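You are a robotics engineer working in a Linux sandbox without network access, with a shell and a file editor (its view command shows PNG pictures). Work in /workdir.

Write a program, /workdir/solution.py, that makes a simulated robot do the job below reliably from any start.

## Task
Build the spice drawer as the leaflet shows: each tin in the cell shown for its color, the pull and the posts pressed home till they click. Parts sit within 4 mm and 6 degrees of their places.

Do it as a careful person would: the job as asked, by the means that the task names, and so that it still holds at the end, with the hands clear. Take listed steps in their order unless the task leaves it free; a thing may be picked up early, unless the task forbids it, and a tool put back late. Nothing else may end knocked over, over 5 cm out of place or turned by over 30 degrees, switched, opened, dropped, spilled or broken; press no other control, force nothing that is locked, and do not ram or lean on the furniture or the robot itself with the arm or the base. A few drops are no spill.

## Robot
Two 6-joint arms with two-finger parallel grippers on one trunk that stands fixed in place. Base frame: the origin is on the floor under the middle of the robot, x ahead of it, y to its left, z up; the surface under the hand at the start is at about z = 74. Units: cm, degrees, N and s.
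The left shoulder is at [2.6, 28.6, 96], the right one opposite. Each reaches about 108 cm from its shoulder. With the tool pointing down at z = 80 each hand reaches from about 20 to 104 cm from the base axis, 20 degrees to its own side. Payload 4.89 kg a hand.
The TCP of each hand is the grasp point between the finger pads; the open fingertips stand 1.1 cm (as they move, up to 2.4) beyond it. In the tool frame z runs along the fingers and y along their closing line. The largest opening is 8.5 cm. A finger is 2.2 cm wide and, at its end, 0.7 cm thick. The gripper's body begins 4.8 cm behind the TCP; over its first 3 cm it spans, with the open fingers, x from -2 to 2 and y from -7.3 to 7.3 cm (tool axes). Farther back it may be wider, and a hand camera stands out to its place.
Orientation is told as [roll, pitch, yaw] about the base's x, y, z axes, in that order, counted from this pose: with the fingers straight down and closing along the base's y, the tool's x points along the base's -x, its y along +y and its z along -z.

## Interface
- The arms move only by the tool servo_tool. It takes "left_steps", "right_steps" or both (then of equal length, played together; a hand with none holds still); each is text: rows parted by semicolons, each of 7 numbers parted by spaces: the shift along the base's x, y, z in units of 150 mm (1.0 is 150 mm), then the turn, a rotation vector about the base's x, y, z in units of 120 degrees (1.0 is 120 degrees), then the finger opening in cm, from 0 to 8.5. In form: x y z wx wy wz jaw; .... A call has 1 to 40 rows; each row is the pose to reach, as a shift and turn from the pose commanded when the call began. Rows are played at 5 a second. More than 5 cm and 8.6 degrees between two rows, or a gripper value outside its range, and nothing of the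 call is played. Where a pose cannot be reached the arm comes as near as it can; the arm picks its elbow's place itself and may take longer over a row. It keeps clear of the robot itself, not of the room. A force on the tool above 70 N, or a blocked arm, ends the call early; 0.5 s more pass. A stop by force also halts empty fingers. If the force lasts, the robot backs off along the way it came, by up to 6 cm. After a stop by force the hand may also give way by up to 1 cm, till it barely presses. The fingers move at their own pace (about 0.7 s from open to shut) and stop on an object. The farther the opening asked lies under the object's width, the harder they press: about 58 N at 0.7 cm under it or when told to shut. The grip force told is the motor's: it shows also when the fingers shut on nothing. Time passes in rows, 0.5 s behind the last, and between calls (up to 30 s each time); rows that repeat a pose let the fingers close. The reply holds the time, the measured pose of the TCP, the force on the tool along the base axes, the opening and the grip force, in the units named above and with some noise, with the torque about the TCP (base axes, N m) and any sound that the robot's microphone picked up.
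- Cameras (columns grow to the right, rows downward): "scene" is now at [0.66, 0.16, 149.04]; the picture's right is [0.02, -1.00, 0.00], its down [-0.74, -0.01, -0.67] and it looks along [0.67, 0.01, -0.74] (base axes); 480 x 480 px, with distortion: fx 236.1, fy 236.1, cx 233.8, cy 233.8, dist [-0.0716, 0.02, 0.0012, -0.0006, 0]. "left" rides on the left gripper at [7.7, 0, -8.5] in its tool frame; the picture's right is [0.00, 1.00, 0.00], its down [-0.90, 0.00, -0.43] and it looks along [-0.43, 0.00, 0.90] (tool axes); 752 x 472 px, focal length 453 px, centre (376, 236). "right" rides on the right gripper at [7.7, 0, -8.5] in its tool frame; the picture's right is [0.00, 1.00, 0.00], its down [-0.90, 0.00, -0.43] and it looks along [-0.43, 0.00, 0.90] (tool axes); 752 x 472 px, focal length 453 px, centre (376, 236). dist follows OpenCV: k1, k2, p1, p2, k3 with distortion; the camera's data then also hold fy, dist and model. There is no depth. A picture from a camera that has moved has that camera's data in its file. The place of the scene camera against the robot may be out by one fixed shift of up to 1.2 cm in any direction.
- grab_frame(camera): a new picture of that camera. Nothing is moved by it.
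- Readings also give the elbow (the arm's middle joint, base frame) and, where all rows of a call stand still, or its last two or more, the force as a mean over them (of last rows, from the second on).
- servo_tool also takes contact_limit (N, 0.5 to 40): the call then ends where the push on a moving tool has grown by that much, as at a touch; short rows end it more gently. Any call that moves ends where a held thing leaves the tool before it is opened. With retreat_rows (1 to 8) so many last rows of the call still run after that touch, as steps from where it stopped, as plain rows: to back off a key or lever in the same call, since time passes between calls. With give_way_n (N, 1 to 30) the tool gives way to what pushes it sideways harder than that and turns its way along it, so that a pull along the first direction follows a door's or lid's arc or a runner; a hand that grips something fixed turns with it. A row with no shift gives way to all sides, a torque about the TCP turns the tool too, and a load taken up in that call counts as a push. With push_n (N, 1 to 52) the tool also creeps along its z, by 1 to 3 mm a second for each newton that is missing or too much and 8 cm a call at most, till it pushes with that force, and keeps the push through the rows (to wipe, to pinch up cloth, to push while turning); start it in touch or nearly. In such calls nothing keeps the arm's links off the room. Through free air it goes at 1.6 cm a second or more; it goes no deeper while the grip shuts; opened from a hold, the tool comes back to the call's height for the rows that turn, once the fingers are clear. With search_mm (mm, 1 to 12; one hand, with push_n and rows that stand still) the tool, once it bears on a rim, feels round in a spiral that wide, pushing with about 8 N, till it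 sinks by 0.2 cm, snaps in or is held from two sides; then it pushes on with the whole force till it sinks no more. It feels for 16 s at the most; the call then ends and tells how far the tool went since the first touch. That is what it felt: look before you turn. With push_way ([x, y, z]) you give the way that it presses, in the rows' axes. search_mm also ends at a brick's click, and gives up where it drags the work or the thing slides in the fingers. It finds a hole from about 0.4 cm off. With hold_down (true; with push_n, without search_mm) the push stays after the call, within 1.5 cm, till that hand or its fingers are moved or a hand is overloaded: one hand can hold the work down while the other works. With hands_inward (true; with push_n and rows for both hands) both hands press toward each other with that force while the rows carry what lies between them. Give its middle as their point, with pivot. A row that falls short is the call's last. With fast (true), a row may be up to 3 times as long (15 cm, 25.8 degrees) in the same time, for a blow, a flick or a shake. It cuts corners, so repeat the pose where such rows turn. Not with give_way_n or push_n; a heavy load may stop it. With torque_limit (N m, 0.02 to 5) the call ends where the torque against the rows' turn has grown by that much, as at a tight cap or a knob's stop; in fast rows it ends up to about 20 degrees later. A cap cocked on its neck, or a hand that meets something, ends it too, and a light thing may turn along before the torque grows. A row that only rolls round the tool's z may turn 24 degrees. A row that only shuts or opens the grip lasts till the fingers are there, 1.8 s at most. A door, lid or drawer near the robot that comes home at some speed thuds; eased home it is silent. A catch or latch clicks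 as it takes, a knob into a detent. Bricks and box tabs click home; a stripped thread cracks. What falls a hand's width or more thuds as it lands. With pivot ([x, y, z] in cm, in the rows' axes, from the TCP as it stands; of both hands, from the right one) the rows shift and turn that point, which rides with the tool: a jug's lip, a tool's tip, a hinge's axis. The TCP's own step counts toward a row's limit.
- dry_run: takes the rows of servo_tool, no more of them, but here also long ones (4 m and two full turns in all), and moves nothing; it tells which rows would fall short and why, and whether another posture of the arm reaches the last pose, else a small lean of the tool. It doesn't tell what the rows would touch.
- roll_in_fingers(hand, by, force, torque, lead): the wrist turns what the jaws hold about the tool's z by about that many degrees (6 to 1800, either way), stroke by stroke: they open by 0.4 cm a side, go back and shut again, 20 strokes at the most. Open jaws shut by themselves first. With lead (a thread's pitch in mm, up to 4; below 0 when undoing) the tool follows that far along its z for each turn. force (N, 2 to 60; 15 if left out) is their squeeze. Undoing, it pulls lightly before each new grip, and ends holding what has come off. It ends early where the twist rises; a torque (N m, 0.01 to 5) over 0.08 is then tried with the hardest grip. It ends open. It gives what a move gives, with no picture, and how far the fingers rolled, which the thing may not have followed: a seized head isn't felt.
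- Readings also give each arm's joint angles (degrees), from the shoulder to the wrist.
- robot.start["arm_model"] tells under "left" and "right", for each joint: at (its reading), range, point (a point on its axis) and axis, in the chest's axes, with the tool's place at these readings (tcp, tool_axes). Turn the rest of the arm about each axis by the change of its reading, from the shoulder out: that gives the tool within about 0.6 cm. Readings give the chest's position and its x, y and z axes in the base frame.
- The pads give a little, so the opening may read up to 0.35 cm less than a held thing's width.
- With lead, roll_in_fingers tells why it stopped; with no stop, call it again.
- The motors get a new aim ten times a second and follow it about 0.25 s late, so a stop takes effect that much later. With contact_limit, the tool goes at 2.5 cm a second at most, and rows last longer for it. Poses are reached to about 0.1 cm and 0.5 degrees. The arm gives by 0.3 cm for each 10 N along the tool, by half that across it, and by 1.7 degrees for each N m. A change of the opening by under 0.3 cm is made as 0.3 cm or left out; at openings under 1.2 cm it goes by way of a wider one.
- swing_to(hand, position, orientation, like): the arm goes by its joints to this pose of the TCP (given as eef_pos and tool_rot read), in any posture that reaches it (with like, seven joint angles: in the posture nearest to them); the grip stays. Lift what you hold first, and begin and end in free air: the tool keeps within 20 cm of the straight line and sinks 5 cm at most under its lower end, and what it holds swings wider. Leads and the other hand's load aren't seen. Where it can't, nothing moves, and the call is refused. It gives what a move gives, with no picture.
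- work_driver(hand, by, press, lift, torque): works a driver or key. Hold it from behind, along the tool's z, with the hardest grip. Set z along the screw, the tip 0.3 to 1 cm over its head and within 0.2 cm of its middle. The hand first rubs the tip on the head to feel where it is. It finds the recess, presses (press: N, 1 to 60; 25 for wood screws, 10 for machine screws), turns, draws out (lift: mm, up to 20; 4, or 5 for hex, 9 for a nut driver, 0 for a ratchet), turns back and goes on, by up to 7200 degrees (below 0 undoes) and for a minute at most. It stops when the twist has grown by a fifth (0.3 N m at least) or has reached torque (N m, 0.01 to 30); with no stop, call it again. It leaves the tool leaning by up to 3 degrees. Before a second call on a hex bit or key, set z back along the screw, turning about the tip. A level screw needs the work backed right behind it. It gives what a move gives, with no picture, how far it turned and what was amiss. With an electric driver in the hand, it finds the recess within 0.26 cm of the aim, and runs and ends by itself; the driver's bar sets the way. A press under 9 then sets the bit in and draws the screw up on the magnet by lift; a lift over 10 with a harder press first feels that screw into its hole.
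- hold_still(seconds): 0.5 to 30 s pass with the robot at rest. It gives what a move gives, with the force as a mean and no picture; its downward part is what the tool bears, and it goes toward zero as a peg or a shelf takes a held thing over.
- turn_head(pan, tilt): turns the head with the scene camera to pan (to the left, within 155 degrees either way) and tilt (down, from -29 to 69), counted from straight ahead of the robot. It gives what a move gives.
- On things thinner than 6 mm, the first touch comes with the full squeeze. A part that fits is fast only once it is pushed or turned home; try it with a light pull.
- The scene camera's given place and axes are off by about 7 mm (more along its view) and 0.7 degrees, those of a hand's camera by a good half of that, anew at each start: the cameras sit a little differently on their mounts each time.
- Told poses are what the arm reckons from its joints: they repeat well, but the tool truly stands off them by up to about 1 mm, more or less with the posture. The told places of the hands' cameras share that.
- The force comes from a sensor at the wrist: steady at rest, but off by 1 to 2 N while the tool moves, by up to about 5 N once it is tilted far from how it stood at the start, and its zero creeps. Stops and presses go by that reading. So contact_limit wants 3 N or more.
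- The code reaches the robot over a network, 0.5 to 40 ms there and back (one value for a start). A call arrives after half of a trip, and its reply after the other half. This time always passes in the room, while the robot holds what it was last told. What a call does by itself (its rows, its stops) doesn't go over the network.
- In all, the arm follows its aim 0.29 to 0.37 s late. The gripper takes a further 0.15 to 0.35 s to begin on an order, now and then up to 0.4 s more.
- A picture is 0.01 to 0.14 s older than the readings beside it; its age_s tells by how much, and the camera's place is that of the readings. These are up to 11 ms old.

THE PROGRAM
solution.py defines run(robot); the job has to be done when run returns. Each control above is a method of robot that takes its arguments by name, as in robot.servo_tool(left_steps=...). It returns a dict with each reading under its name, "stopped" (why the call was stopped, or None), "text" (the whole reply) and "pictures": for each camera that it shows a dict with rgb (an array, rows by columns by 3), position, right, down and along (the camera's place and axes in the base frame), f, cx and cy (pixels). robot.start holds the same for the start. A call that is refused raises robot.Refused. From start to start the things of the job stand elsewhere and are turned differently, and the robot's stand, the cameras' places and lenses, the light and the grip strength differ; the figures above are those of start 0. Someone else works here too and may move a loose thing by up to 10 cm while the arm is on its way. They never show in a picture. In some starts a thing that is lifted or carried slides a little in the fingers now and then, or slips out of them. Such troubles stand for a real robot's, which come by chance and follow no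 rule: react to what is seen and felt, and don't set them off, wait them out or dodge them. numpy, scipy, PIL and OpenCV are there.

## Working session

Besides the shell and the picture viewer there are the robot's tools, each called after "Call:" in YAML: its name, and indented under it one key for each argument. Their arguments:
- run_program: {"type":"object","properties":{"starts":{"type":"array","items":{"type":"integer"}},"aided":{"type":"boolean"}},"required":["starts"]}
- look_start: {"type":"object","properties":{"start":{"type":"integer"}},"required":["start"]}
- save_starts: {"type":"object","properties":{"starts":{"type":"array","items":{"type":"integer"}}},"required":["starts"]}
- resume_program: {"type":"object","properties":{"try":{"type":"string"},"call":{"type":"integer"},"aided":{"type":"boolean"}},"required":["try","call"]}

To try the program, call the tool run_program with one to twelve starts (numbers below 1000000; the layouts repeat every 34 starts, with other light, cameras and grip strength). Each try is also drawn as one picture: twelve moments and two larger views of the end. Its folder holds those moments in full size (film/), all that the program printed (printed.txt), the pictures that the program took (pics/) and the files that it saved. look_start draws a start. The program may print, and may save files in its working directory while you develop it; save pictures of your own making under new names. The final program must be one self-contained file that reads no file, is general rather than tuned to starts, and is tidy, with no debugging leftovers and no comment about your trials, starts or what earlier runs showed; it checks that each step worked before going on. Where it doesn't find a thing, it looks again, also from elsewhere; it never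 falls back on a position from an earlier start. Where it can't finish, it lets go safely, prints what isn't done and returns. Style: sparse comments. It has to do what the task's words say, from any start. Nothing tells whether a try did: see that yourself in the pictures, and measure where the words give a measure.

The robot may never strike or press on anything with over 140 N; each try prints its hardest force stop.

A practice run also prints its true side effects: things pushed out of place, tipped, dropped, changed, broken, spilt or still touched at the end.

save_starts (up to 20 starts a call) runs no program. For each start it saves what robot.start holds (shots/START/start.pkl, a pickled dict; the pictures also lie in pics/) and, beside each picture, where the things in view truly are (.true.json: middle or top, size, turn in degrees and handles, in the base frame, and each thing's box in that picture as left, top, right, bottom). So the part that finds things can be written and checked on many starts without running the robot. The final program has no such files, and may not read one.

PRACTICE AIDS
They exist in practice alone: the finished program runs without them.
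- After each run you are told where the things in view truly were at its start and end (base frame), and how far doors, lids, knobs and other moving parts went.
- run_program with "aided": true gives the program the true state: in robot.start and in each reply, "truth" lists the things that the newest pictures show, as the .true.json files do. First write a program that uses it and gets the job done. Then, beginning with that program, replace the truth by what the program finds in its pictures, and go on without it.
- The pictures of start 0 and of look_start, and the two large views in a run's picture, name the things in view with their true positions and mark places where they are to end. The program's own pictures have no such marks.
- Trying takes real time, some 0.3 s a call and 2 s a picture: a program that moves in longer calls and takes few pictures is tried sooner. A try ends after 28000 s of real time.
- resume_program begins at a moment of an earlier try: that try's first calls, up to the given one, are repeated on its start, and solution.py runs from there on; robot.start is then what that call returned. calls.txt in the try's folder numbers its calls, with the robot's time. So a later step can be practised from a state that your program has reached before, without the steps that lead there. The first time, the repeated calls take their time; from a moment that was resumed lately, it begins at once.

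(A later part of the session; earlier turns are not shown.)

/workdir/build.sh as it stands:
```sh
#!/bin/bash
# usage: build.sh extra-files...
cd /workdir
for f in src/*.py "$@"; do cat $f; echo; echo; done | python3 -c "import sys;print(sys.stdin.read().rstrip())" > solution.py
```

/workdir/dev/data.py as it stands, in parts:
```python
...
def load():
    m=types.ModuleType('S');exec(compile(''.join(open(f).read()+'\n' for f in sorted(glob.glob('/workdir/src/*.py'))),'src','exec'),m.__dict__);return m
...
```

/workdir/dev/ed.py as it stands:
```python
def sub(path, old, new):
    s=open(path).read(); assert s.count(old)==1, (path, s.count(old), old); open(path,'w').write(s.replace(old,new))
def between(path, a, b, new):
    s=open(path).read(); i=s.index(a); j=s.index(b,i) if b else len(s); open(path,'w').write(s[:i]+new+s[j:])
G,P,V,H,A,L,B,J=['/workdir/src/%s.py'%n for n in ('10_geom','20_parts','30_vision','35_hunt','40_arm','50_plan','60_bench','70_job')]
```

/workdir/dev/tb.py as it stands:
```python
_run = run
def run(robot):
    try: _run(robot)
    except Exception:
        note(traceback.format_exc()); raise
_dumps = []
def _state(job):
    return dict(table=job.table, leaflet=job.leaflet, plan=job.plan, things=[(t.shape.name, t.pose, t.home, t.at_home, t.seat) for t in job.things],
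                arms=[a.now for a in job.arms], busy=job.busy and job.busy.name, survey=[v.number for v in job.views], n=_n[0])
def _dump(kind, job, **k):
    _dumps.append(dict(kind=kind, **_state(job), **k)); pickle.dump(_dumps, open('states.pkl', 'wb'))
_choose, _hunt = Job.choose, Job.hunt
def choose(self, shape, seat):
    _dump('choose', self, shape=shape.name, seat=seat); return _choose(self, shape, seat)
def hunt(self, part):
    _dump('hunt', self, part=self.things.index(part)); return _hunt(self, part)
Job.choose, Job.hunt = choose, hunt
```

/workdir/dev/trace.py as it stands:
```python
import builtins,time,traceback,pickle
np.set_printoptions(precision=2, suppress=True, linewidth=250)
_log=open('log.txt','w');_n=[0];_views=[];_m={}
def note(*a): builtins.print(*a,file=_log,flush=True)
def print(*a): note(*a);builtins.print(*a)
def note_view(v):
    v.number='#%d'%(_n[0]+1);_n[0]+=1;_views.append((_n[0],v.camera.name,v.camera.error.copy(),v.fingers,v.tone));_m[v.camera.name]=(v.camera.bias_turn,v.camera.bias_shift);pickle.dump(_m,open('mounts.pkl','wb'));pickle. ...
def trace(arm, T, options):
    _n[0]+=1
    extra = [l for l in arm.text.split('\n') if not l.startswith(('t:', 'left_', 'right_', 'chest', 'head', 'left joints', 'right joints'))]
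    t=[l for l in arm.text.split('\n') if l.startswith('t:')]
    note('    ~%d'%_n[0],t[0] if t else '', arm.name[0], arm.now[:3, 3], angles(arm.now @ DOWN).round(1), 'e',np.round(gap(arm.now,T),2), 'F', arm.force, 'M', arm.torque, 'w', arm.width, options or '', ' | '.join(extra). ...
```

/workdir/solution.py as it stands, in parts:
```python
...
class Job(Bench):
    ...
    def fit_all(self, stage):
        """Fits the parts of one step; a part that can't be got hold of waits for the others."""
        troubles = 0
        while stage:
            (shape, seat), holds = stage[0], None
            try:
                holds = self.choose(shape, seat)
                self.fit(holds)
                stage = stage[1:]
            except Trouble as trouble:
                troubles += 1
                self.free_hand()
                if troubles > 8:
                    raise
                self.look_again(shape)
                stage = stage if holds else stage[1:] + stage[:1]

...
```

Call:
run_program:
  starts: [180,181,182,183,184,185,186,187,188,190,191,192]

```text
start 180: the program ran to its end; ended at 1054 s after 576 calls; force stops 0; side effects: none; picture: runs/038_start180/film.png
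truly, at the start (base frame, cm): spice drawer box middle [67.2, 3.7, 77.1], turned -94.0 degrees; long divider middle [86.5, 5.8, 77.3], turned -83.0 degrees; long divider middle [90.1, 6.2, 77.3], turned -83.0 degrees; short divider middle [71.4, 44.9, 77.3], turned 24.0 degrees; short divider middle [72.9, 41.4, 77.3], turned 24.0 degrees; short divider middle [74.4, 37.9, 77.3], turned 24.0 degrees; slotted drawer front middle [70.2, 25.8, 80.6], turned -98.0 degrees; paprika tin middle [56.6, -31.0, 77.9], turned -80.0 degrees; basil tin middle [79.6, -18.8, 77.9], turned -162.0 degrees; curry tin middle [67.0, -19.4, 77.9], turned -143.0 degrees; salt tin middle [69.1, -29.2, 77.9], turned -5.0 degrees; gallery rail middle [74.1, -40.2, 76.1], turned -12.0 degrees; gallery rail middle [73.2, -44.3, 76.1], turned -12.0 degrees; edge pull middle [97.7, 27.1, 74.9], turned -152.0 degrees; rail post middle [90.5, -14.6, 78.1], turned -90.0 degrees; rail post middle [90.5, -18.8, 78.1], turned -90.0 degrees
truly, at the end (base frame, cm): spice drawer box middle [67.2, 3.7, 77.1], turned -93.0 degrees; long divider middle [63.8, 3.4, 77.5], turned -94.0 degrees; long divider middle [70.4, 3.0, 77.5], turned -94.0 degrees; short divider middle [67.6, 9.8, 77.5], turned -4.0 degrees; short divider middle [67.1, 3.3, 77.5], turned -3.0 degrees; short divider middle [66.7, -3.3, 77.5], turned -3.0 degrees; slotted drawer front middle [68.1, 18.7, 80.2], turned -93.0 degrees; paprika tin middle [67.8, 13.2, 78.7], turned -124.0 degrees; basil tin middle [73.9, 6.1, 78.7], turned -166.0 degrees; curry tin middle [60.4, 0.3, 78.7], turned -146.0 degrees; salt tin middle [66.5, -6.6, 78.7], turned -9.0 degrees; gallery rail middle [56.8, 3.8, 84.3], turned -93.0 degrees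; gallery rail middle [77.5, 2.6, 84.3], turned 87.0 degrees; edge pull middle [68.1, 19.5, 85.2], turned -94.0 degrees; rail post middle [56.1, -7.1, 81.9], turned -94.0 degrees; rail post middle [57.4, 14.8, 81.9], turned -96.0 degrees
The spice drawer is built.

start 181: the program ran to its end; ended at 965 s after 537 calls; force stops 0; side effects: none; picture: runs/038_start181/film.png
truly, at the start (base frame, cm): spice drawer box middle [69.6, 4.9, 77.1], turned -89.0 degrees; long divider middle [89.5, -1.1, 77.3], turned -77.0 degrees; long divider middle [93.0, -0.3, 77.3], turned -77.0 degrees; short divider middle [75.4, 43.7, 77.3], turned -37.0 degrees; short divider middle [73.1, 40.7, 77.3], turned -37.0 degrees; short divider middle [70.8, 37.6, 77.3], turned -37.0 degrees; slotted drawer front middle [72.2, 25.4, 80.6], turned -92.0 degrees; paprika tin middle [60.3, -21.2, 77.9], turned -124.0 degrees; basil tin middle [71.8, -19.7, 77.9], turned 158.0 degrees; curry tin middle [78.4, -51.7, 77.9], turned 91.0 degrees; salt tin middle [92.9, -28.3, 77.9], turned -100.0 degrees; gallery rail middle [62.8, -34.1, 76.1], turned 27.0 degrees; gallery rail middle [64.7, -37.9, 76.1], turned 27.0 degrees; edge pull middle [108.8, 34.2, 74.9], turned -157.0 degrees; rail post middle [83.8, -18.4, 78.1], turned -88.0 degrees; rail post middle [83.9, -22.6, 78.1], turned -88.0 degrees
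truly, at the end (base frame, cm): spice drawer box middle [69.7, 4.9, 77.1], turned -89.0 degrees; long divider middle [66.4, 4.3, 77.5], turned -89.0 degrees; long divider middle [73.0, 4.4, 77.5], turned -89.0 degrees; short divider middle [69.5, 10.9, 77.5], turned 1.0 degrees; short divider middle [69.7, 4.4, 77.5], turned 2.0 degrees; short divider middle [69.8, -2.2, 77.5], turned 1.0 degrees; slotted drawer front middle [69.3, 19.9, 80.2], turned -89.0 degrees; paprika tin middle [69.4, 14.4, 78.7], turned -124.0 degrees; basil tin middle [76.2, 7.8, 78.7], turned 159.0 degrees; curry tin middle [63.2, 1.0, 78.7], turned 98.0 degrees; salt tin middle [69.9, -5.5, 78.7], turned -99.0 degrees; gallery rail middle [59.3, 4.2, 84.3], turned 91.0 degrees; gallery rail middle [80.1, 4.6, 84.3], turned 91.0 degrees; edge pull middle [69.2, 20.6, 85.2], turned -88.0 degrees; rail post middle [80.3, -6.4, 81.9], turned -89.0 degrees; rail post middle [79.8, 15.6, 81.9], turned -88.0 degrees
The spice drawer is built.

start 182: the program ran to its end; ended at 888 s after 527 calls; force stops 0; side effects: none; picture: runs/038_start182/film.png
truly, at the start (base frame, cm): spice drawer box middle [69.9, 4.3, 77.1], turned -90.0 degrees; long divider middle [86.6, 5.0, 77.3], turned -82.0 degrees; long divider middle [90.1, 5.6, 77.3], turned -82.0 degrees; short divider middle [69.4, 44.4, 77.3], turned 29.0 degrees; short divider middle [71.2, 41.0, 77.3], turned 29.0 degrees; short divider middle [73.1, 37.7, 77.3], turned 29.0 degrees; slotted drawer front middle [72.0, 26.6, 80.6], turned -84.0 degrees; paprika tin middle [69.7, -18.1, 77.9], turned -151.0 degrees; basil tin middle [66.1, -49.2, 77.9], turned -42.0 degrees; curry tin middle [60.2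, -22.3, 77.9], turned 165.0 degrees; salt tin middle [69.3, -27.9, 77.9], turned -94.0 degrees; gallery rail middle [76.0, -36.8, 76.1], turned -1.0 degrees; gallery rail middle [75.9, -41.0, 76.1], turned -1.0 degrees; edge pull middle [93.1, 45.4, 74.9], turned 35.0 degrees; rail post middle [84.6, -17.9, 78.1], turned -92.0 degrees; rail post middle [84.4, -22.1, 78.1], turned -92.0 degrees
truly, at the end (base frame, cm): spice drawer box middle [69.9, 4.3, 77.1], turned -89.0 degrees; long divider middle [66.6, 3.8, 77.5], turned -89.0 degrees; long divider middle [73.2, 3.9, 77.5], turned -89.0 degrees; short divider middle [69.9, 10.4, 77.5], turned 0.0 degrees; short divider middle [70.0, -2.7, 77.5], turned 0.0 degrees; short divider middle [69.9, 3.8, 77.5], turned 1.0 degrees; slotted drawer front middle [69.7, 19.4, 80.2], turned -89.0 degrees; paprika tin middle [69.9, 13.7, 78.7], turned -150.0 degrees; basil tin middle [76.5, 7.2, 78.7], turned -41.0 degrees; curry tin middle [63.3, 0.5, 78.7], turned 166.0 degrees; salt tin middle [70.0, -6.1, 78.7], turned -94.0 degrees; gallery rail middle [59.5, 3.8, 84.3], turned -90.0 degrees; gallery rail middle [80.3, 3.9, 84.3], turned 91.0 degrees; edge pull middle [69.7, 20.2, 85.2], turned -90.0 degrees; rail post middle [80.4, -7.1, 81.9], turned -89.0 degrees; rail post middle [80.2, 14.9, 81.9], turned -89.0 degrees
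The spice drawer is built.

start 183: the program ran to its end; ended at 1178 s after 602 calls; force stops 0; side effects: none; picture: runs/038_start183/film.png
truly, at the start (base frame, cm): spice drawer box middle [66.9, -2.3, 77.1], turned -80.0 degrees; long divider middle [86.5, -6.3, 77.3], turned -90.0 degrees; long divider middle [90.1, -6.3, 77.3], turned -90.0 degrees; short divider middle [65.6, 36.4, 77.3], turned 10.0 degrees; short divider middle [66.2, 32.7, 77.3], turned 10.0 degrees; short divider middle [66.9, 29.0, 77.3], turned 10.0 degrees; slotted drawer front middle [68.5, 19.7, 80.6], turned -89.0 degrees; paprika tin middle [94.5, -35.6, 77.9], turned -21.0 degrees; basil tin middle [71.6, -25.6, 77.9], turned -95.0 degrees; curry tin middle [63.7, -26.1, 77.9], turned -83.0 degrees; salt tin middle [65.2, -34.8, 77.9], turned -83.0 degrees; gallery rail middle [72.2, -45.8, 76.1], turned -14.0 degrees; gallery rail middle [71.2, -49.9, 76.1], turned -14.0 degrees; edge pull middle [86.0, 28.9, 74.9], turned 165.0 degrees; rail post middle [82.9, -25.0, 78.1], turned -89.0 degrees; rail post middle [82.9, -29.2, 78.1], turned -89.0 degrees
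truly, at the end (base frame, cm): spice drawer box middle [67.0, -2.3, 77.1], turned -80.0 degrees; long divider middle [63.9, -3.3, 77.5], turned -80.0 degrees; long divider middle [70.4, -2.2, 77.5], turned -80.0 degrees; short divider middle [66.0, 3.8, 77.5], turned 10.0 degrees; short divider middle [67.1, -2.7, 77.5], turned 10.0 degrees; short divider middle [68.2, -9.3, 77.5], turned 10.0 degrees; slotted drawer front middle [64.5, 12.5, 80.2], turned -80.0 degrees; paprika tin middle [65.4, 6.9, 78.7], turned -26.0 degrees; basil tin middle [73.0, 1.7, 78.7], turned -99.0 degrees; curry tin middle [61.1, -7.2, 78.7], turned -87.0 degrees; salt tin middle [68.7, -12.6, 78.7], turned -87.0 degrees; gallery rail middle [56.9, -4.6, 84.3], turned -80.0 degrees; gallery rail middle [77.3, -1.0, 84.3], turned -80.0 degrees; edge pull middle [64.4, 13.3, 85.2], turned -81.0 degrees; rail post middle [75.5, 9.9, 81.9], turned -83.0 degrees; rail post middle [58.7, -15.4, 81.9], turned -95.0 degrees
The spice drawer is built.

start 184: the program ran to its end; ended at 918 s after 493 calls; force stops 0; side effects: none; picture: runs/038_start184/film.png
truly, at the start (base frame, cm): spice drawer box middle [70.3, -1.1, 77.1], turned -83.0 degrees; long divider middle [88.5, -4.3, 77.3], turned -90.0 degrees; long divider middle [92.1, -4.3, 77.3], turned -90.0 degrees; short divider middle [76.1, 40.0, 77.3], turned -12.0 degrees; short divider middle [75.3, 36.3, 77.3], turned -12.0 degrees; short divider middle [74.5, 32.6, 77.3], turned -12.0 degrees; slotted drawer front middle [72.1, 21.3, 80.6], turned -96.0 degrees; paprika tin middle [63.0, -34.0, 77.9], turned -120.0 degrees; basil tin middle [98.6, -31.1, 77.9], turned -25.0 degrees; curry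 tin middle [73.4, -23.5, 77.9], turned -61.0 degrees; salt tin middle [75.2, -34.5, 77.9], turned -89.0 degrees; gallery rail middle [74.3, -46.5, 76.1], turned 26.0 degrees; gallery rail middle [76.1, -50.2, 76.1], turned 26.0 degrees; edge pull middle [97.3, 26.7, 74.9], turned -47.0 degrees; rail post middle [82.4, -23.5, 78.1], turned -84.0 degrees; rail post middle [82.8, -27.7, 78.1], turned -84.0 degrees
truly, at the end (base frame, cm): spice drawer box middle [70.3, -1.2, 77.1], turned -83.0 degrees; long divider middle [67.1, -2.1, 77.5], turned -83.0 degrees; long divider middle [73.7, -1.3, 77.5], turned -83.0 degrees; short divider middle [69.7, 4.8, 77.5], turned 7.0 degrees; short divider middle [71.1, -8.3, 77.5], turned 7.0 degrees; short divider middle [70.4, -1.7, 77.5], turned 6.0 degrees; slotted drawer front middle [68.6, 13.7, 80.2], turned -83.0 degrees; paprika tin middle [69.3, 8.3, 78.7], turned -113.0 degrees; basil tin middle [76.5, 2.4, 78.7], turned -19.0 degrees; curry tin middle [64.2, -5.7, 78.7], turned -53.0 degrees; salt tin middle [71.4, -11.5, 78.7], turned -83.0 degrees; gallery rail middle [60.1, -3.0, 84.3], turned 97.0 degrees; gallery rail middle [80.8, -0.6, 84.3], turned 97.0 degrees; edge pull middle [68.5, 14.5, 85.2], turned -83.0 degrees; rail post middle [61.3, -13.8, 81.9], turned -83.0 degrees
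The spice drawer is built.

start 185: the program ran to its end; ended at 837 s after 484 calls; force stops 0; side effects: none; picture: runs/038_start185/film.png
truly, at the start (base frame, cm): spice drawer box middle [74.9, 5.5, 77.1], turned -88.0 degrees; long divider middle [91.0, 6.6, 77.3], turned -88.0 degrees; long divider middle [94.6, 6.7, 77.3], turned -88.0 degrees; short divider middle [70.9, 42.9, 77.3], turned -7.0 degrees; short divider middle [70.5, 39.1, 77.3], turned -7.0 degrees; short divider middle [70.0, 35.4, 77.3], turned -7.0 degrees; slotted drawer front middle [77.5, 25.9, 80.6], turned -90.0 degrees; paprika tin middle [65.4, -16.9, 77.9], turned 64.0 degrees; basil tin middle [66.2, -27.5, 77.9], turned 144.0 degrees; curry tin middle [99.0, -22.5, 77.9], turned -90.0 degrees; salt tin middle [77.6, -28.9, 77.9], turned 32.0 degrees; gallery rail middle [78.3, -41.6, 76.1], turned 31.0 degrees; gallery rail middle [80.5, -45.2, 76.1], turned 31.0 degrees; edge pull middle [89.1, 34.8, 74.9], turned 139.0 degrees; rail post middle [88.9, -17.4, 78.1], turned -89.0 degrees; rail post middle [88.9, -21.6, 78.1], turned -89.0 degrees
truly, at the end (base frame, cm): spice drawer box middle [74.9, 5.6, 77.1], turned -88.0 degrees; long divider middle [71.6, 5.0, 77.5], turned -88.0 degrees; long divider middle [78.2, 5.2, 77.5], turned -88.0 degrees; short divider middle [75.2, -1.5, 77.5], turned 2.0 degrees; short divider middle [75.0, 5.1, 77.5], turned 2.0 degrees; short divider middle [74.7, 11.7, 77.5], turned 2.0 degrees; slotted drawer front middle [74.3, 20.6, 80.2], turned -88.0 degrees; paprika tin middle [74.6, 15.1, 78.7], turned 66.0 degrees; basil tin middle [81.4, 8.7, 78.7], turned 146.0 degrees; curry tin middle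 [68.3, 1.6, 78.7], turned -73.0 degrees; salt tin middle [75.3, -4.7, 78.7], turned 34.0 degrees; gallery rail middle [64.5, 4.7, 84.3], turned 92.0 degrees; gallery rail middle [85.3, 5.4, 84.3], turned -88.0 degrees; edge pull middle [74.3, 21.4, 85.2], turned -88.0 degrees; rail post middle [85.7, -5.5, 81.9], turned -90.0 degrees; rail post middle [84.9, 16.5, 81.9], turned -88.0 degrees
The spice drawer is built.

start 186: the program ran to its end; ended at 1178 s after 594 calls; force stops 0; side effects: none; picture: runs/038_start186/film.png
truly, at the start (base frame, cm): spice drawer box middle [72.0, 1.2, 77.1], turned -91.0 degrees; long divider middle [91.3, -3.3, 77.3], turned -91.0 degrees; long divider middle [94.9, -3.4, 77.3], turned -91.0 degrees; short divider middle [77.4, 40.4, 77.3], turned -23.0 degrees; short divider middle [75.9, 36.9, 77.3], turned -23.0 degrees; short divider middle [74.5, 33.4, 77.3], turned -23.0 degrees; slotted drawer front middle [69.7, 21.1, 80.6], turned -87.0 degrees; paprika tin middle [76.6, -33.6, 77.9], turned 151.0 degrees; basil tin middle [73.2, -24.4, 77.9], turned -125.0 degrees; curry tin middle [63.2, -24.6, 77.9], turned -96.0 degrees; salt tin middle [61.8, -53.2, 77.9], turned 179.0 degrees; gallery rail middle [76.2, -42.1, 76.1], turned -2.0 degrees; gallery rail middle [76.1, -46.3, 76.1], turned -2.0 degrees; edge pull middle [92.3, 22.7, 74.9], turned 18.0 degrees; rail post middle [90.0, -23.8, 78.1], turned -86.0 degrees; rail post middle [90.3, -28.0, 78.1], turned -86.0 degrees
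truly, at the end (base frame, cm): spice drawer box middle [72.1, 1.2, 77.1], turned -91.0 degrees; long divider middle [68.8, 0.8, 77.5], turned -91.0 degrees; long divider middle [75.4, 0.7, 77.5], turned -91.0 degrees; short divider middle [72.2, 7.3, 77.5], turned -1.0 degrees; short divider middle [72.1, 0.7, 77.5], turned -1.0 degrees; short divider middle [72.0, -5.9, 77.5], turned -1.0 degrees; slotted drawer front middle [72.2, 16.2, 80.2], turned -91.0 degrees; paprika tin middle [72.1, 10.6, 78.7], turned 150.0 degrees; basil tin middle [78.8, 3.9, 78.7], turned -118.0 degrees; curry tin middle [65.5, -2.5, 78.7], turned -83.0 degrees; salt tin middle [71.9, -9.1, 78.7], turned 178.0 degrees; gallery rail middle [82.5, 0.6, 84.3], turned 89.0 degrees; gallery rail middle [61.7, 0.8, 84.3], turned -91.0 degrees; edge pull middle [72.2, 17.0, 85.2], turned -91.0 degrees; rail post middle [61.5, -10.2, 81.9], turned -102.0 degrees; rail post middle [61.8, 11.8, 81.9], turned -91.0 degrees
The spice drawer is built.

start 187: the program ran to its end; ended at 827 s after 479 calls; force stops 0; side effects: none; picture: runs/038_start187/film.png
truly, at the start (base frame, cm): spice drawer box middle [67.0, 1.5, 77.1], turned -91.0 degrees; long divider middle [85.3, -1.9, 77.3], turned -73.0 degrees; long divider middle [88.8, -0.9, 77.3], turned -73.0 degrees; short divider middle [65.4, 41.4, 77.3], turned 21.0 degrees; short divider middle [66.7, 37.8, 77.3], turned 21.0 degrees; short divider middle [68.1, 34.3, 77.3], turned 21.0 degrees; slotted drawer front middle [67.6, 22.8, 80.6], turned -94.0 degrees; paprika tin middle [74.9, -21.5, 77.9], turned -114.0 degrees; basil tin middle [96.4, -25.6, 77.9], turned -142.0 degrees; curry tin middle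 [59.3, -25.5, 77.9], turned -42.0 degrees; salt tin middle [66.8, -49.2, 77.9], turned -134.0 degrees; gallery rail middle [74.0, -36.7, 76.1], turned 0.0 degrees; gallery rail middle [74.0, -40.9, 76.1], turned 0.0 degrees; edge pull middle [93.4, 42.5, 74.9], turned 118.0 degrees; rail post middle [85.7, -18.2, 78.1], turned -92.0 degrees; rail post middle [85.6, -22.4, 78.1], turned -92.0 degrees
truly, at the end (base frame, cm): spice drawer box middle [67.0, 1.5, 77.1], turned -91.0 degrees; long divider middle [63.7, 1.1, 77.5], turned -91.0 degrees; long divider middle [70.3, 0.9, 77.5], turned -91.0 degrees; short divider middle [67.2, 7.6, 77.5], turned -1.0 degrees; short divider middle [67.0, 1.0, 77.5], turned -1.0 degrees; short divider middle [66.9, -5.6, 77.5], turned -1.0 degrees; slotted drawer front middle [67.3, 16.5, 80.2], turned -91.0 degrees; paprika tin middle [67.2, 10.9, 78.7], turned -115.0 degrees; basil tin middle [73.7, 4.1, 78.7], turned -142.0 degrees; curry tin middle [60.3, -2.2, 78.7], turned -43.0 degrees; salt tin middle [66.8, -8.9, 78.7], turned -135.0 degrees; gallery rail middle [77.5, 0.8, 84.3], turned 89.0 degrees; gallery rail middle [56.6, 1.2, 84.3], turned 89.0 degrees; edge pull middle [67.3, 17.3, 85.2], turned -91.0 degrees; rail post middle [77.2, -10.2, 81.9], turned -91.0 degrees; rail post middle [77.6, 11.8, 81.9], turned -89.0 degrees
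The spice drawer is built.

start 188: the program ran to its end; ended at 950 s after 524 calls; force stops 0; side effects: none; picture: runs/038_start188/film.png
truly, at the start (base frame, cm): spice drawer box middle [73.0, -0.9, 77.1], turned -92.0 degrees; long divider middle [91.3, -4.2, 77.3], turned -107.0 degrees; long divider middle [94.7, -5.3, 77.3], turned -107.0 degrees; short divider middle [73.5, 39.0, 77.3], turned 25.0 degrees; short divider middle [75.1, 35.6, 77.3], turned 25.0 degrees; short divider middle [76.7, 32.2, 77.3], turned 25.0 degrees; slotted drawer front middle [81.1, 19.8, 80.6], turned -85.0 degrees; paprika tin middle [67.9, -36.9, 77.9], turned -148.0 degrees; basil tin middle [76.7, -22.1, 77.9], turned -99.0 degrees; curry tin middle [66.5, -25.1, 77.9], turned -89.0 degrees; salt tin middle [77.1, -33.3, 77.9], turned -58.0 degrees; gallery rail middle [86.1, -43.3, 76.1], turned 15.0 degrees; gallery rail middle [87.2, -47.4, 76.1], turned 15.0 degrees; edge pull middle [91.9, 46.1, 74.9], turned -170.0 degrees; rail post middle [85.8, -23.4, 78.1], turned -69.0 degrees; rail post middle [87.4, -27.3, 78.1], turned -69.0 degrees
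truly, at the end (base frame, cm): spice drawer box middle [73.0, -0.9, 77.1], turned -92.0 degrees; long divider middle [69.6, -1.3, 77.5], turned -92.0 degrees; long divider middle [76.2, -1.6, 77.5], turned -92.0 degrees; short divider middle [73.2, 5.2, 77.5], turned -2.0 degrees; short divider middle [73.0, -1.4, 77.5], turned -2.0 degrees; short divider middle [72.7, -8.0, 77.5], turned -2.0 degrees; slotted drawer front middle [73.5, 14.1, 80.2], turned -92.0 degrees; paprika tin middle [73.3, 8.4, 78.7], turned -149.0 degrees; basil tin middle [79.7, 1.6, 78.7], turned -100.0 degrees; curry tin middle [66.2, -4.5, 78.7], turned -90.0 degrees; salt tin middle [72.6, -11.2, 78.7], turned -59.0 degrees; gallery rail middle [62.6, -1.1, 84.3], turned 88.0 degrees; gallery rail middle [83.4, -1.8, 84.3], turned -92.0 degrees; edge pull middle [73.5, 14.9, 85.2], turned -92.0 degrees; rail post middle [62.2, -12.1, 81.9], turned -63.0 degrees
The spice drawer is built.

start 190: the program ran to its end; ended at 844 s after 481 calls; force stops 0; side effects: none; picture: runs/038_start190/film.png
truly, at the start (base frame, cm): spice drawer box middle [72.0, -3.2, 77.1], turned -89.0 degrees; long divider middle [89.6, 0.5, 77.3], turned -93.0 degrees; long divider middle [93.2, 0.3, 77.3], turned -93.0 degrees; short divider middle [72.8, 39.4, 77.3], turned 25.0 degrees; short divider middle [74.5, 35.9, 77.3], turned 25.0 degrees; short divider middle [76.1, 32.5, 77.3], turned 25.0 degrees; slotted drawer front middle [77.7, 19.7, 80.6], turned -98.0 degrees; paprika tin middle [71.2, -44.9, 77.9], turned -102.0 degrees; basil tin middle [79.3, -26.9, 77.9], turned -94.0 degrees; curry tin middle [67.0, -25.3, 77.9], turned -89.0 degrees; salt tin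 middle [67.6, -34.3, 77.9], turned 142.0 degrees; gallery rail middle [91.7, -42.5, 76.1], turned -5.0 degrees; gallery rail middle [91.4, -46.7, 76.1], turned -5.0 degrees; edge pull middle [94.8, 45.0, 74.9], turned 68.0 degrees; rail post middle [93.4, -21.1, 78.1], turned -82.0 degrees; rail post middle [94.0, -25.3, 78.1], turned -82.0 degrees
truly, at the end (base frame, cm): spice drawer box middle [72.0, -3.2, 77.1], turned -89.0 degrees; long divider middle [68.7, -3.8, 77.5], turned -89.0 degrees; long divider middle [75.3, -3.6, 77.5], turned -89.0 degrees; short divider middle [71.9, 2.9, 77.5], turned 1.0 degrees; short divider middle [72.0, -3.7, 77.5], turned 1.0 degrees; short divider middle [72.2, -10.3, 77.5], turned 1.0 degrees; slotted drawer front middle [71.7, 11.8, 80.2], turned -89.0 degrees; paprika tin middle [71.8, 6.2, 78.7], turned -100.0 degrees; basil tin middle [78.5, -0.3, 78.7], turned -92.0 degrees; curry tin middle [65.4, -7.1, 78.7], turned -87.0 degrees; salt tin middle [72.1, -13.6, 78.7], turned 144.0 degrees; gallery rail middle [82.4, -3.4, 84.3], turned 91.0 degrees; gallery rail middle [61.7, -3.9, 84.3], turned -89.0 degrees; edge pull middle [71.7, 12.5, 85.2], turned -89.0 degrees; rail post middle [61.9, -14.9, 81.9], turned -89.0 degrees
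The spice drawer is built.

start 191: the program ran to its end; ended at 911 s after 488 calls; force stops 0; side effects: none; picture: runs/038_start191/film.png
truly, at the start (base frame, cm): spice drawer box middle [68.4, 3.1, 77.1], turned 3.0 degrees; long divider middle [90.5, 4.3, 77.3], turned -82.0 degrees; long divider middle [94.1, 4.8, 77.3], turned -82.0 degrees; short divider middle [77.8, 38.1, 77.3], turned 2.0 degrees; short divider middle [77.9, 34.3, 77.3], turned 2.0 degrees; short divider middle [78.0, 30.5, 77.3], turned 2.0 degrees; slotted drawer front middle [70.3, 21.1, 80.6], turned -97.0 degrees; paprika tin middle [67.8, -16.8, 77.9], turned 169.0 degrees; basil tin middle [89.1, -32.7, 77.9], turned -131.0 degrees; curry tin middle [63.9, -25.7, 77.9], turned -43.0 degrees; salt tin middle [58.3, -16.4, 77.9], turned -100.0 degrees; gallery rail middle [73.5, -46.9, 76.1], turned 24.0 degrees; gallery rail middle [75.2, -50.7, 76.1], turned 24.0 degrees; edge pull middle [94.4, 27.8, 74.9], turned 2.0 degrees; rail post middle [75.9, -19.2, 78.1], turned -82.0 degrees; rail post middle [76.4, -23.4, 78.1], turned -82.0 degrees
truly, at the end (base frame, cm): spice drawer box middle [68.4, 3.1, 77.1], turned 3.0 degrees; long divider middle [69.1, -0.2, 77.5], turned -177.0 degrees; long divider middle [68.7, 6.4, 77.5], turned -177.0 degrees; short divider middle [62.4, 2.8, 77.5], turned -87.0 degrees; short divider middle [75.5, 3.5, 77.5], turned -87.0 degrees; short divider middle [68.9, 3.1, 77.5], turned -87.0 degrees; slotted drawer front middle [53.5, 2.4, 80.2], turned 3.0 degrees; paprika tin middle [59.0, 2.6, 78.7], turned 172.0 degrees; basil tin middle [65.4, 9.5, 78.7], turned -128.0 degrees; curry tin middle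 [72.6, -3.3, 78.7], turned -40.0 degrees; salt tin middle [78.8, 3.6, 78.7], turned -97.0 degrees; gallery rail middle [69.4, -7.3, 84.3], turned 3.0 degrees; gallery rail middle [68.4, 13.5, 84.3], turned -177.0 degrees; edge pull middle [52.7, 2.3, 85.2], turned 3.0 degrees; rail post middle [58.5, -7.8, 81.9], turned -72.0 degrees
The spice drawer is built.

start 192: the program ran to its end; ended at 1957 s after 882 calls; force stops 0; side effects: none; picture: runs/038_start192/film.png
truly, at the start (base frame, cm): spice drawer box middle [68.6, -1.0, 77.1], turned 97.0 degrees; long divider middle [85.9, 2.4, 77.3], turned -87.0 degrees; long divider middle [89.5, 2.6, 77.3], turned -87.0 degrees; short divider middle [68.1, 37.4, 77.3], turned -7.0 degrees; short divider middle [67.6, 33.6, 77.3], turned -7.0 degrees; short divider middle [67.1, 29.9, 77.3], turned -7.0 degrees; slotted drawer front middle [72.3, 21.3, 80.6], turned -88.0 degrees; paprika tin middle [67.1, -34.8, 77.9], turned -62.0 degrees; basil tin middle [74.5, -23.6, 77.9], turned 14.0 degrees; curry tin middle [58.2, -22.5, 77.9], turned 91.0 degrees; salt tin middle [96.7, -28.4, 77.9], turned -121.0 degrees; gallery rail middle [69.1, -46.3, 76.1], turned 4.0 degrees; gallery rail middle [69.4, -50.5, 76.1], turned 4.0 degrees; edge pull middle [76.3, 45.8, 74.9], turned 101.0 degrees; rail post middle [85.6, -24.8, 78.1], turned -96.0 degrees; rail post middle [85.2, -29.0, 78.1], turned -96.0 degrees
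truly, at the end (base frame, cm): spice drawer box middle [68.6, -0.7, 77.1], turned 97.0 degrees; long divider middle [71.8, 0.1, 77.5], turned -83.0 degrees; long divider middle [65.3, -0.6, 77.5], turned -83.0 degrees; short divider middle [68.6, -0.2, 77.5], turned 6.0 degrees; short divider middle [67.8, 6.3, 77.5], turned 7.0 degrees; short divider middle [69.3, -6.8, 77.5], turned 7.0 degrees; slotted drawer front middle [70.4, -15.6, 80.2], turned 97.0 degrees; paprika tin middle [69.7, -10.1, 78.7], turned -175.0 degrees; basil tin middle [62.3, -4.1, 78.7], turned 21.0 degrees; curry tin middle [74.8, 3.9, 78.7], turned 98.0 degrees; salt tin middle [67.3, 9.6, 78.7], turned -99.0 degrees; gallery rail middle [78.9, 0.9, 84.3], turned 97.0 degrees; gallery rail middle [58.2, -1.5, 84.3], turned -83.0 degrees; edge pull middle [70.5, -16.4, 85.2], turned 97.0 degrees; rail post middle [59.5, -12.4, 81.9], turned -99.0 degrees; rail post middle [56.9, 9.5, 81.9], turned 131.0 degrees
The spice drawer is built.
```

```bash
cd /workdir; cmp solution.py runs/038_start180/solution.py && echo same; ls runs/038_start192 runs/038_start192/film | tr '\n' ' '; echo; sed -n '100,102p' runs/038_start192/calls.txt | cut -c1-250; for d in runs/038_start*; do echo "${d##*start}: click/snap $(grep -ciE 'click|snap' $d/calls.txt) thud $(grep -ci thud $d/calls.txt) left-tool $(grep -ciE 'left the|leaves|slipp|lost' $d/calls.txt)"; done; cat runs/038_start*/calls.txt | sed -E 's/[-0-9.]+//g' | cut -c1-110 | sort | uniq -c | sort -rn | head -12
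```

```text
same
runs/038_start192: calls.txt film film.png pics printed.txt solution.py  runs/038_start192/film: 00_0s.png 01_49s.png 02_140s.png 03_220s.png 04_307s.png 05_433s.png 06_623s.png 07_860s.png 08_1153s.png 09_1476s.png 10_1743s.png 11_1957s.png 
100 221.9 s servo_tool
101 223.1 s servo_tool
102 224.3 s servo_tool
180: click/snap 0 thud 0 left-tool 0
181: click/snap 0 thud 0 left-tool 0
182: click/snap 0 thud 0 left-tool 0
183: click/snap 0 thud 0 left-tool 0
184: click/snap 0 thud 0 left-tool 0
185: click/snap 0 thud 0 left-tool 0
186: click/snap 0 thud 0 left-tool 0
187: click/snap 0 thud 0 left-tool 0
188: click/snap 0 thud 0 left-tool 0
190: click/snap 0 thud 0 left-tool 0
191: click/snap 0 thud 0 left-tool 0
192: click/snap 0 thud 0 left-tool 0
   5321   s servo_tool
   1346   s grab_frame
```

```bash
cd /workdir; python3 - <<'E'
import cv2,glob,numpy as np
im=cv2.imread('runs/038_start192/film.png');print(im.shape, cv2.imread('runs/038_start192/film/11_1957s.png').shape)
E
```

```text
(1000, 1280, 3) (400, 640, 3)
```

View /workdir/runs/038_start192/film.png

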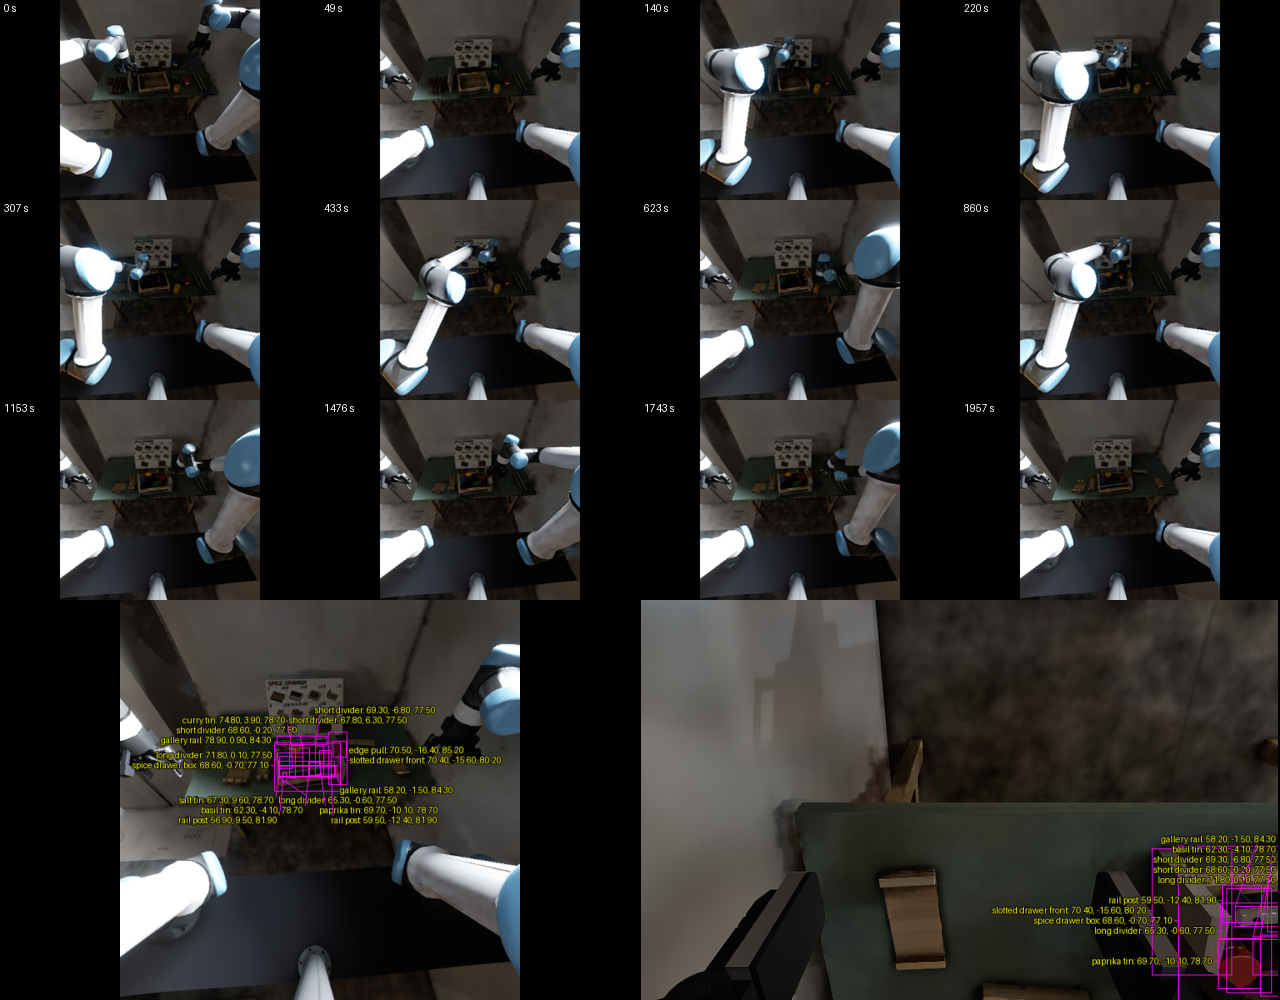

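```bash
cd /workdir; python3 - <<'E'
import cv2,glob,numpy as np,os,json
ims=[]
for d in sorted(glob.glob('runs/038_start*')):
    fs=sorted([f for f in glob.glob(d+'/pics/*.png') if 'scene' not in f],key=lambda f:int(os.path.basename(f).split('_')[0]))
    im=cv2.imread(fs[-1]).astype(float);im=(255*np.clip(im/np.quantile(im,.99),0,1)**.7).astype(np.uint8)[::-1,::-1]
    im=cv2.resize(im,(470,295),interpolation=cv2.INTER_AREA);cv2.putText(im,d[-3:],(200,20),0,.7,(0,255,255),2);ims.append(im)
    z=np.array([json.load(open(f[:-4]+'.json'))['position'] for f in fs[2:]])
    hi=z[:,2]>108;runs=[];k=0
    while k<len(hi):
        j=k
        while j<len(hi) and hi[j]: j+=1
        if j-k>=7: runs.append((k,j-k))
        k=j+1
    print(d[-3:],len(fs),'surveys at',runs)
cv2.imwrite('tmp/v.png',np.vstack([np.hstack(ims[i:i+3]) for i in range(0,12,3)]))
E
```

```text
180 115 surveys at [(0, 9), (42, 8), (70, 8)]
181 112 surveys at [(0, 9), (45, 8), (63, 8)]
182 107 surveys at [(0, 9), (15, 9), (55, 8)]
183 124 surveys at [(0, 9), (43, 8), (54, 8), (93, 8)]
184 91 surveys at [(0, 9)]
185 91 surveys at [(0, 9)]
186 135 surveys at [(0, 9), (52, 8), (68, 8), (96, 8)]
187 92 surveys at [(0, 9)]
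188 105 surveys at [(0, 9), (34, 8)]
190 93 surveys at [(0, 9)]
191 95 surveys at [(0, 9)]
192 210 surveys at [(0, 9), (47, 8), (76, 8), (104, 8), (121, 8), (141, 8), (155, 8), (169, 8), (195, 8)]
```

View /workdir/tmp/v.png

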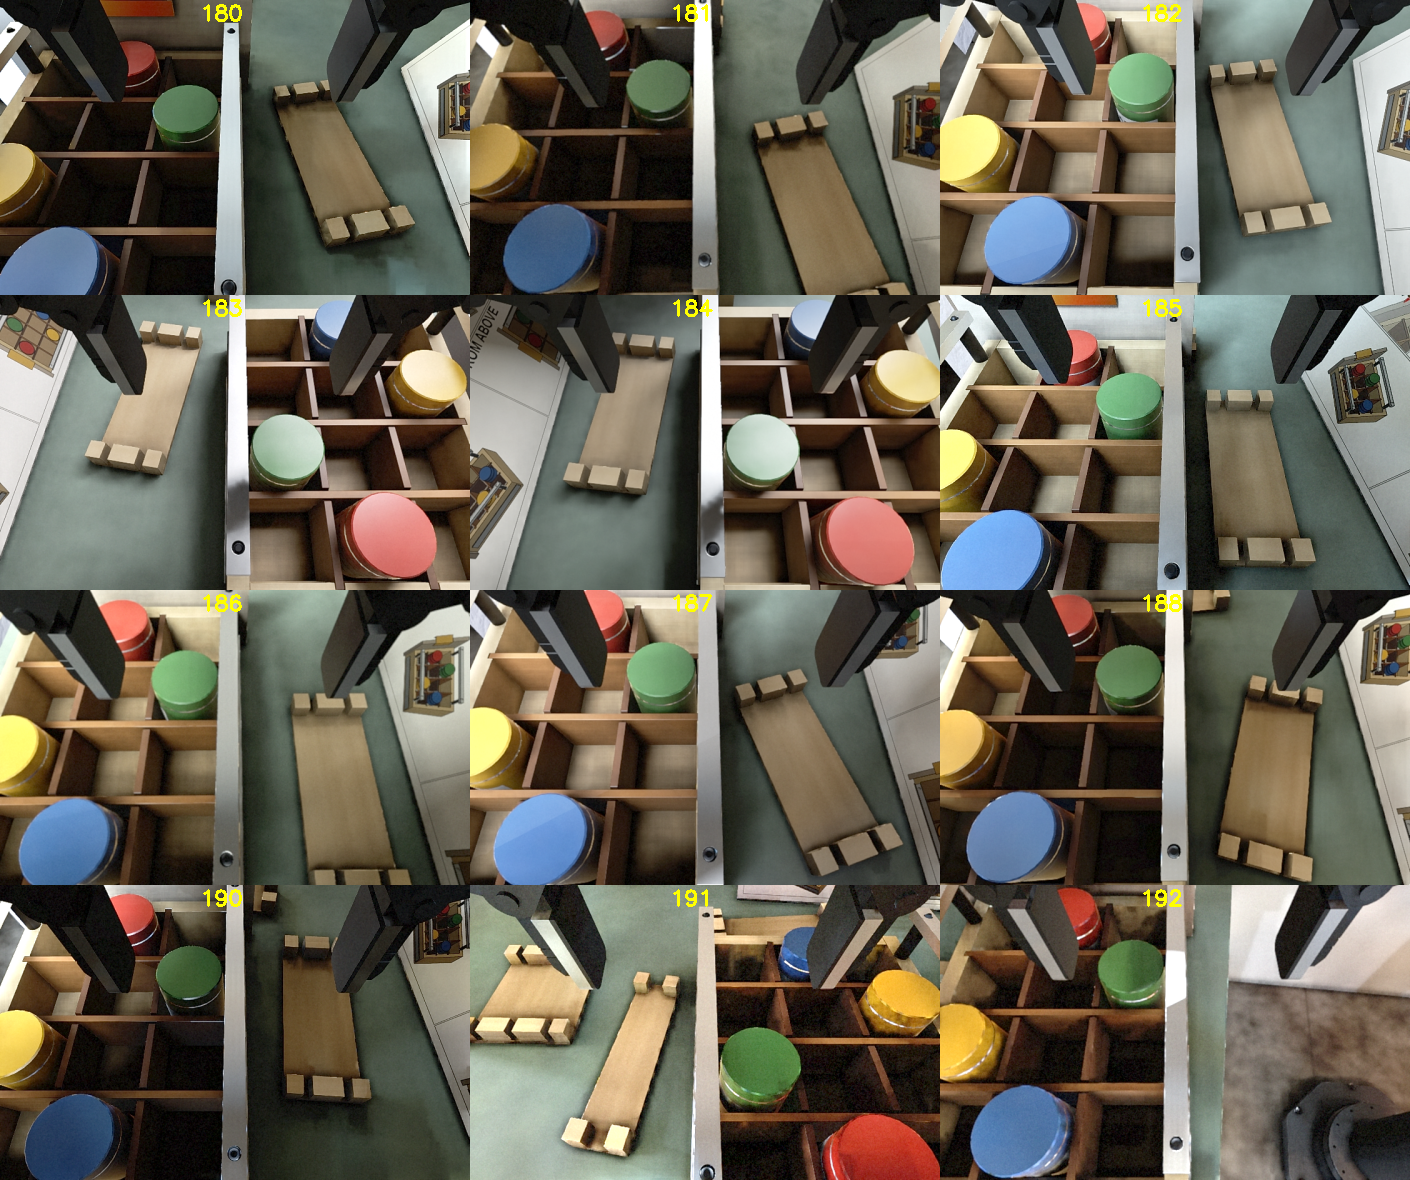

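```bash
cd /workdir; cp solution.py tmp/solution_038.py; cd dev; python3 - <<'E'
from ed import *
sub(J,'''                if troubles > 8:
                    raise
''','''                if troubles > 8:
                    raise
                print("Looking again: %s." % trouble)
''')
E
cd ..; ./build.sh dev/trace.py dev/tb.py; python3 -c "import solution"; rm -f log.txt
```

```text
(no output)
```

Call:
run_program:
  starts: [192,186,183]

```text
start 192: the program ran to its end; ended at 900 s after 516 calls; force stops 0; side effects: none; picture: runs/039_start192/film.png
truly, at the start (base frame, cm): spice drawer box middle [68.6, -1.0, 77.1], turned 97.0 degrees; long divider middle [85.9, 2.4, 77.3], turned -87.0 degrees; long divider middle [89.5, 2.6, 77.3], turned -87.0 degrees; short divider middle [68.1, 37.4, 77.3], turned -7.0 degrees; short divider middle [67.6, 33.6, 77.3], turned -7.0 degrees; short divider middle [67.1, 29.9, 77.3], turned -7.0 degrees; slotted drawer front middle [72.3, 21.3, 80.6], turned -88.0 degrees; paprika tin middle [67.1, -34.8, 77.9], turned -62.0 degrees; basil tin middle [74.5, -23.6, 77.9], turned 14.0 degrees; curry tin middle [58.2, -22.5, 77.9], turned 91.0 degrees; salt tin middle [96.7, -28.4, 77.9], turned -121.0 degrees; gallery rail middle [69.1, -46.3, 76.1], turned 4.0 degrees; gallery rail middle [69.4, -50.5, 76.1], turned 4.0 degrees; edge pull middle [76.3, 45.8, 74.9], turned 101.0 degrees; rail post middle [85.6, -24.8, 78.1], turned -96.0 degrees; rail post middle [85.2, -29.0, 78.1], turned -96.0 degrees
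truly, at the end (base frame, cm): spice drawer box middle [68.6, -0.9, 77.1], turned 97.0 degrees; long divider middle [71.9, -0.1, 77.5], turned -83.0 degrees; long divider middle [65.3, -0.8, 77.5], turned -83.0 degrees; short divider middle [67.9, 6.1, 77.5], turned 7.0 degrees; short divider middle [69.4, -7.0, 77.5], turned 7.0 degrees; short divider middle [68.6, -0.5, 77.5], turned 7.0 degrees; slotted drawer front middle [70.3, -15.8, 80.2], turned 97.0 degrees; paprika tin middle [69.7, -10.2, 78.7], turned -55.0 degrees; basil tin middle [62.3, -4.5, 78.7], turned 22.0 degrees; curry tin middle [74.7, 3.7, 78.7], turned 98.0 degrees; salt tin middle [67.4, 9.4, 78.7], turned -98.0 degrees; gallery rail middle [79.0, 0.8, 84.3], turned 97.0 degrees; gallery rail middle [58.2, -1.6, 84.3], turned -83.0 degrees; edge pull middle [70.4, -16.5, 85.2], turned 97.0 degrees; rail post middle [57.0, 9.3, 81.9], turned -97.0 degrees; rail post middle [59.5, -12.6, 81.9], turned -98.0 degrees
The spice drawer is built.

start 186: the program ran to its end; ended at 987 s after 529 calls; force stops 0; side effects: none; picture: runs/039_start186/film.png
truly, at the start (base frame, cm): spice drawer box middle [72.0, 1.2, 77.1], turned -91.0 degrees; long divider middle [91.3, -3.3, 77.3], turned -91.0 degrees; long divider middle [94.9, -3.4, 77.3], turned -91.0 degrees; short divider middle [77.4, 40.4, 77.3], turned -23.0 degrees; short divider middle [75.9, 36.9, 77.3], turned -23.0 degrees; short divider middle [74.5, 33.4, 77.3], turned -23.0 degrees; slotted drawer front middle [69.7, 21.1, 80.6], turned -87.0 degrees; paprika tin middle [76.6, -33.6, 77.9], turned 151.0 degrees; basil tin middle [73.2, -24.4, 77.9], turned -125.0 degrees; curry tin middle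 [63.2, -24.6, 77.9], turned -96.0 degrees; salt tin middle [61.8, -53.2, 77.9], turned 179.0 degrees; gallery rail middle [76.2, -42.1, 76.1], turned -2.0 degrees; gallery rail middle [76.1, -46.3, 76.1], turned -2.0 degrees; edge pull middle [92.3, 22.7, 74.9], turned 18.0 degrees; rail post middle [90.0, -23.8, 78.1], turned -86.0 degrees; rail post middle [90.3, -28.0, 78.1], turned -86.0 degrees
truly, at the end (base frame, cm): spice drawer box middle [72.1, 1.3, 77.1], turned -91.0 degrees; long divider middle [68.8, 0.8, 77.5], turned -91.0 degrees; long divider middle [75.4, 0.7, 77.5], turned -91.0 degrees; short divider middle [72.2, 7.3, 77.5], turned -1.0 degrees; short divider middle [72.1, 0.8, 77.5], turned 0.0 degrees; short divider middle [72.0, -5.8, 77.5], turned -1.0 degrees; slotted drawer front middle [72.2, 16.3, 80.2], turned -91.0 degrees; paprika tin middle [72.2, 10.6, 78.7], turned 161.0 degrees; basil tin middle [78.9, 4.0, 78.7], turned -125.0 degrees; curry tin middle [65.5, -2.4, 78.7], turned -96.0 degrees; salt tin middle [72.0, -9.1, 78.7], turned 178.0 degrees; gallery rail middle [82.5, 0.6, 84.3], turned 90.0 degrees; gallery rail middle [61.7, 0.8, 84.3], turned -91.0 degrees; edge pull middle [72.2, 17.1, 85.2], turned -91.0 degrees; rail post middle [61.6, -10.1, 81.9], turned -90.0 degrees
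Looking again: the red tin slipped out of the fingers.
The spice drawer is built.

start 183: the program ran to its end; ended at 1104 s after 583 calls; force stops 0; side effects: none; picture: runs/039_start183/film.png
truly, at the start (base frame, cm): spice drawer box middle [66.9, -2.3, 77.1], turned -80.0 degrees; long divider middle [86.5, -6.3, 77.3], turned -90.0 degrees; long divider middle [90.1, -6.3, 77.3], turned -90.0 degrees; short divider middle [65.6, 36.4, 77.3], turned 10.0 degrees; short divider middle [66.2, 32.7, 77.3], turned 10.0 degrees; short divider middle [66.9, 29.0, 77.3], turned 10.0 degrees; slotted drawer front middle [68.5, 19.7, 80.6], turned -89.0 degrees; paprika tin middle [94.5, -35.6, 77.9], turned -21.0 degrees; basil tin middle [71.6, -25.6, 77.9], turned -95.0 degrees; curry tin middle [63.7, -26.1, 77.9], turned -83.0 degrees; salt tin middle [65.2, -34.8, 77.9], turned -83.0 degrees; gallery rail middle [72.2, -45.8, 76.1], turned -14.0 degrees; gallery rail middle [71.2, -49.9, 76.1], turned -14.0 degrees; edge pull middle [86.0, 28.9, 74.9], turned 165.0 degrees; rail post middle [82.9, -25.0, 78.1], turned -89.0 degrees; rail post middle [82.9, -29.2, 78.1], turned -89.0 degrees
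truly, at the end (base frame, cm): spice drawer box middle [66.9, -2.3, 77.1], turned -80.0 degrees; long divider middle [63.8, -3.3, 77.5], turned -80.0 degrees; long divider middle [70.3, -2.2, 77.5], turned -80.0 degrees; short divider middle [65.9, 3.8, 77.5], turned 10.0 degrees; short divider middle [68.1, -9.2, 77.5], turned 10.0 degrees; short divider middle [67.0, -2.8, 77.5], turned 10.0 degrees; slotted drawer front middle [64.3, 12.5, 80.2], turned -80.0 degrees; paprika tin middle [65.3, 7.0, 78.7], turned -25.0 degrees; basil tin middle [72.9, 1.8, 78.7], turned -99.0 degrees; curry tin middle [61.1, -7.1, 78.7], turned -87.0 degrees; salt tin middle [68.7, -12.6, 78.7], turned -87.0 degrees; gallery rail middle [56.8, -4.5, 84.3], turned -80.0 degrees; gallery rail middle [77.3, -1.0, 84.3], turned -80.0 degrees; edge pull middle [64.2, 13.3, 85.2], turned -80.0 degrees; rail post middle [58.7, -15.4, 81.9], turned -74.0 degrees; slotted rest middle [66.2, 32.7, 75.2], turned 10.0 degrees
Looking again: the pull slipped out of the fingers.
Looking again: the pull slipped out of the fingers.
Looking again: the rail slipped out of the fingers.
The spice drawer is built.
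```

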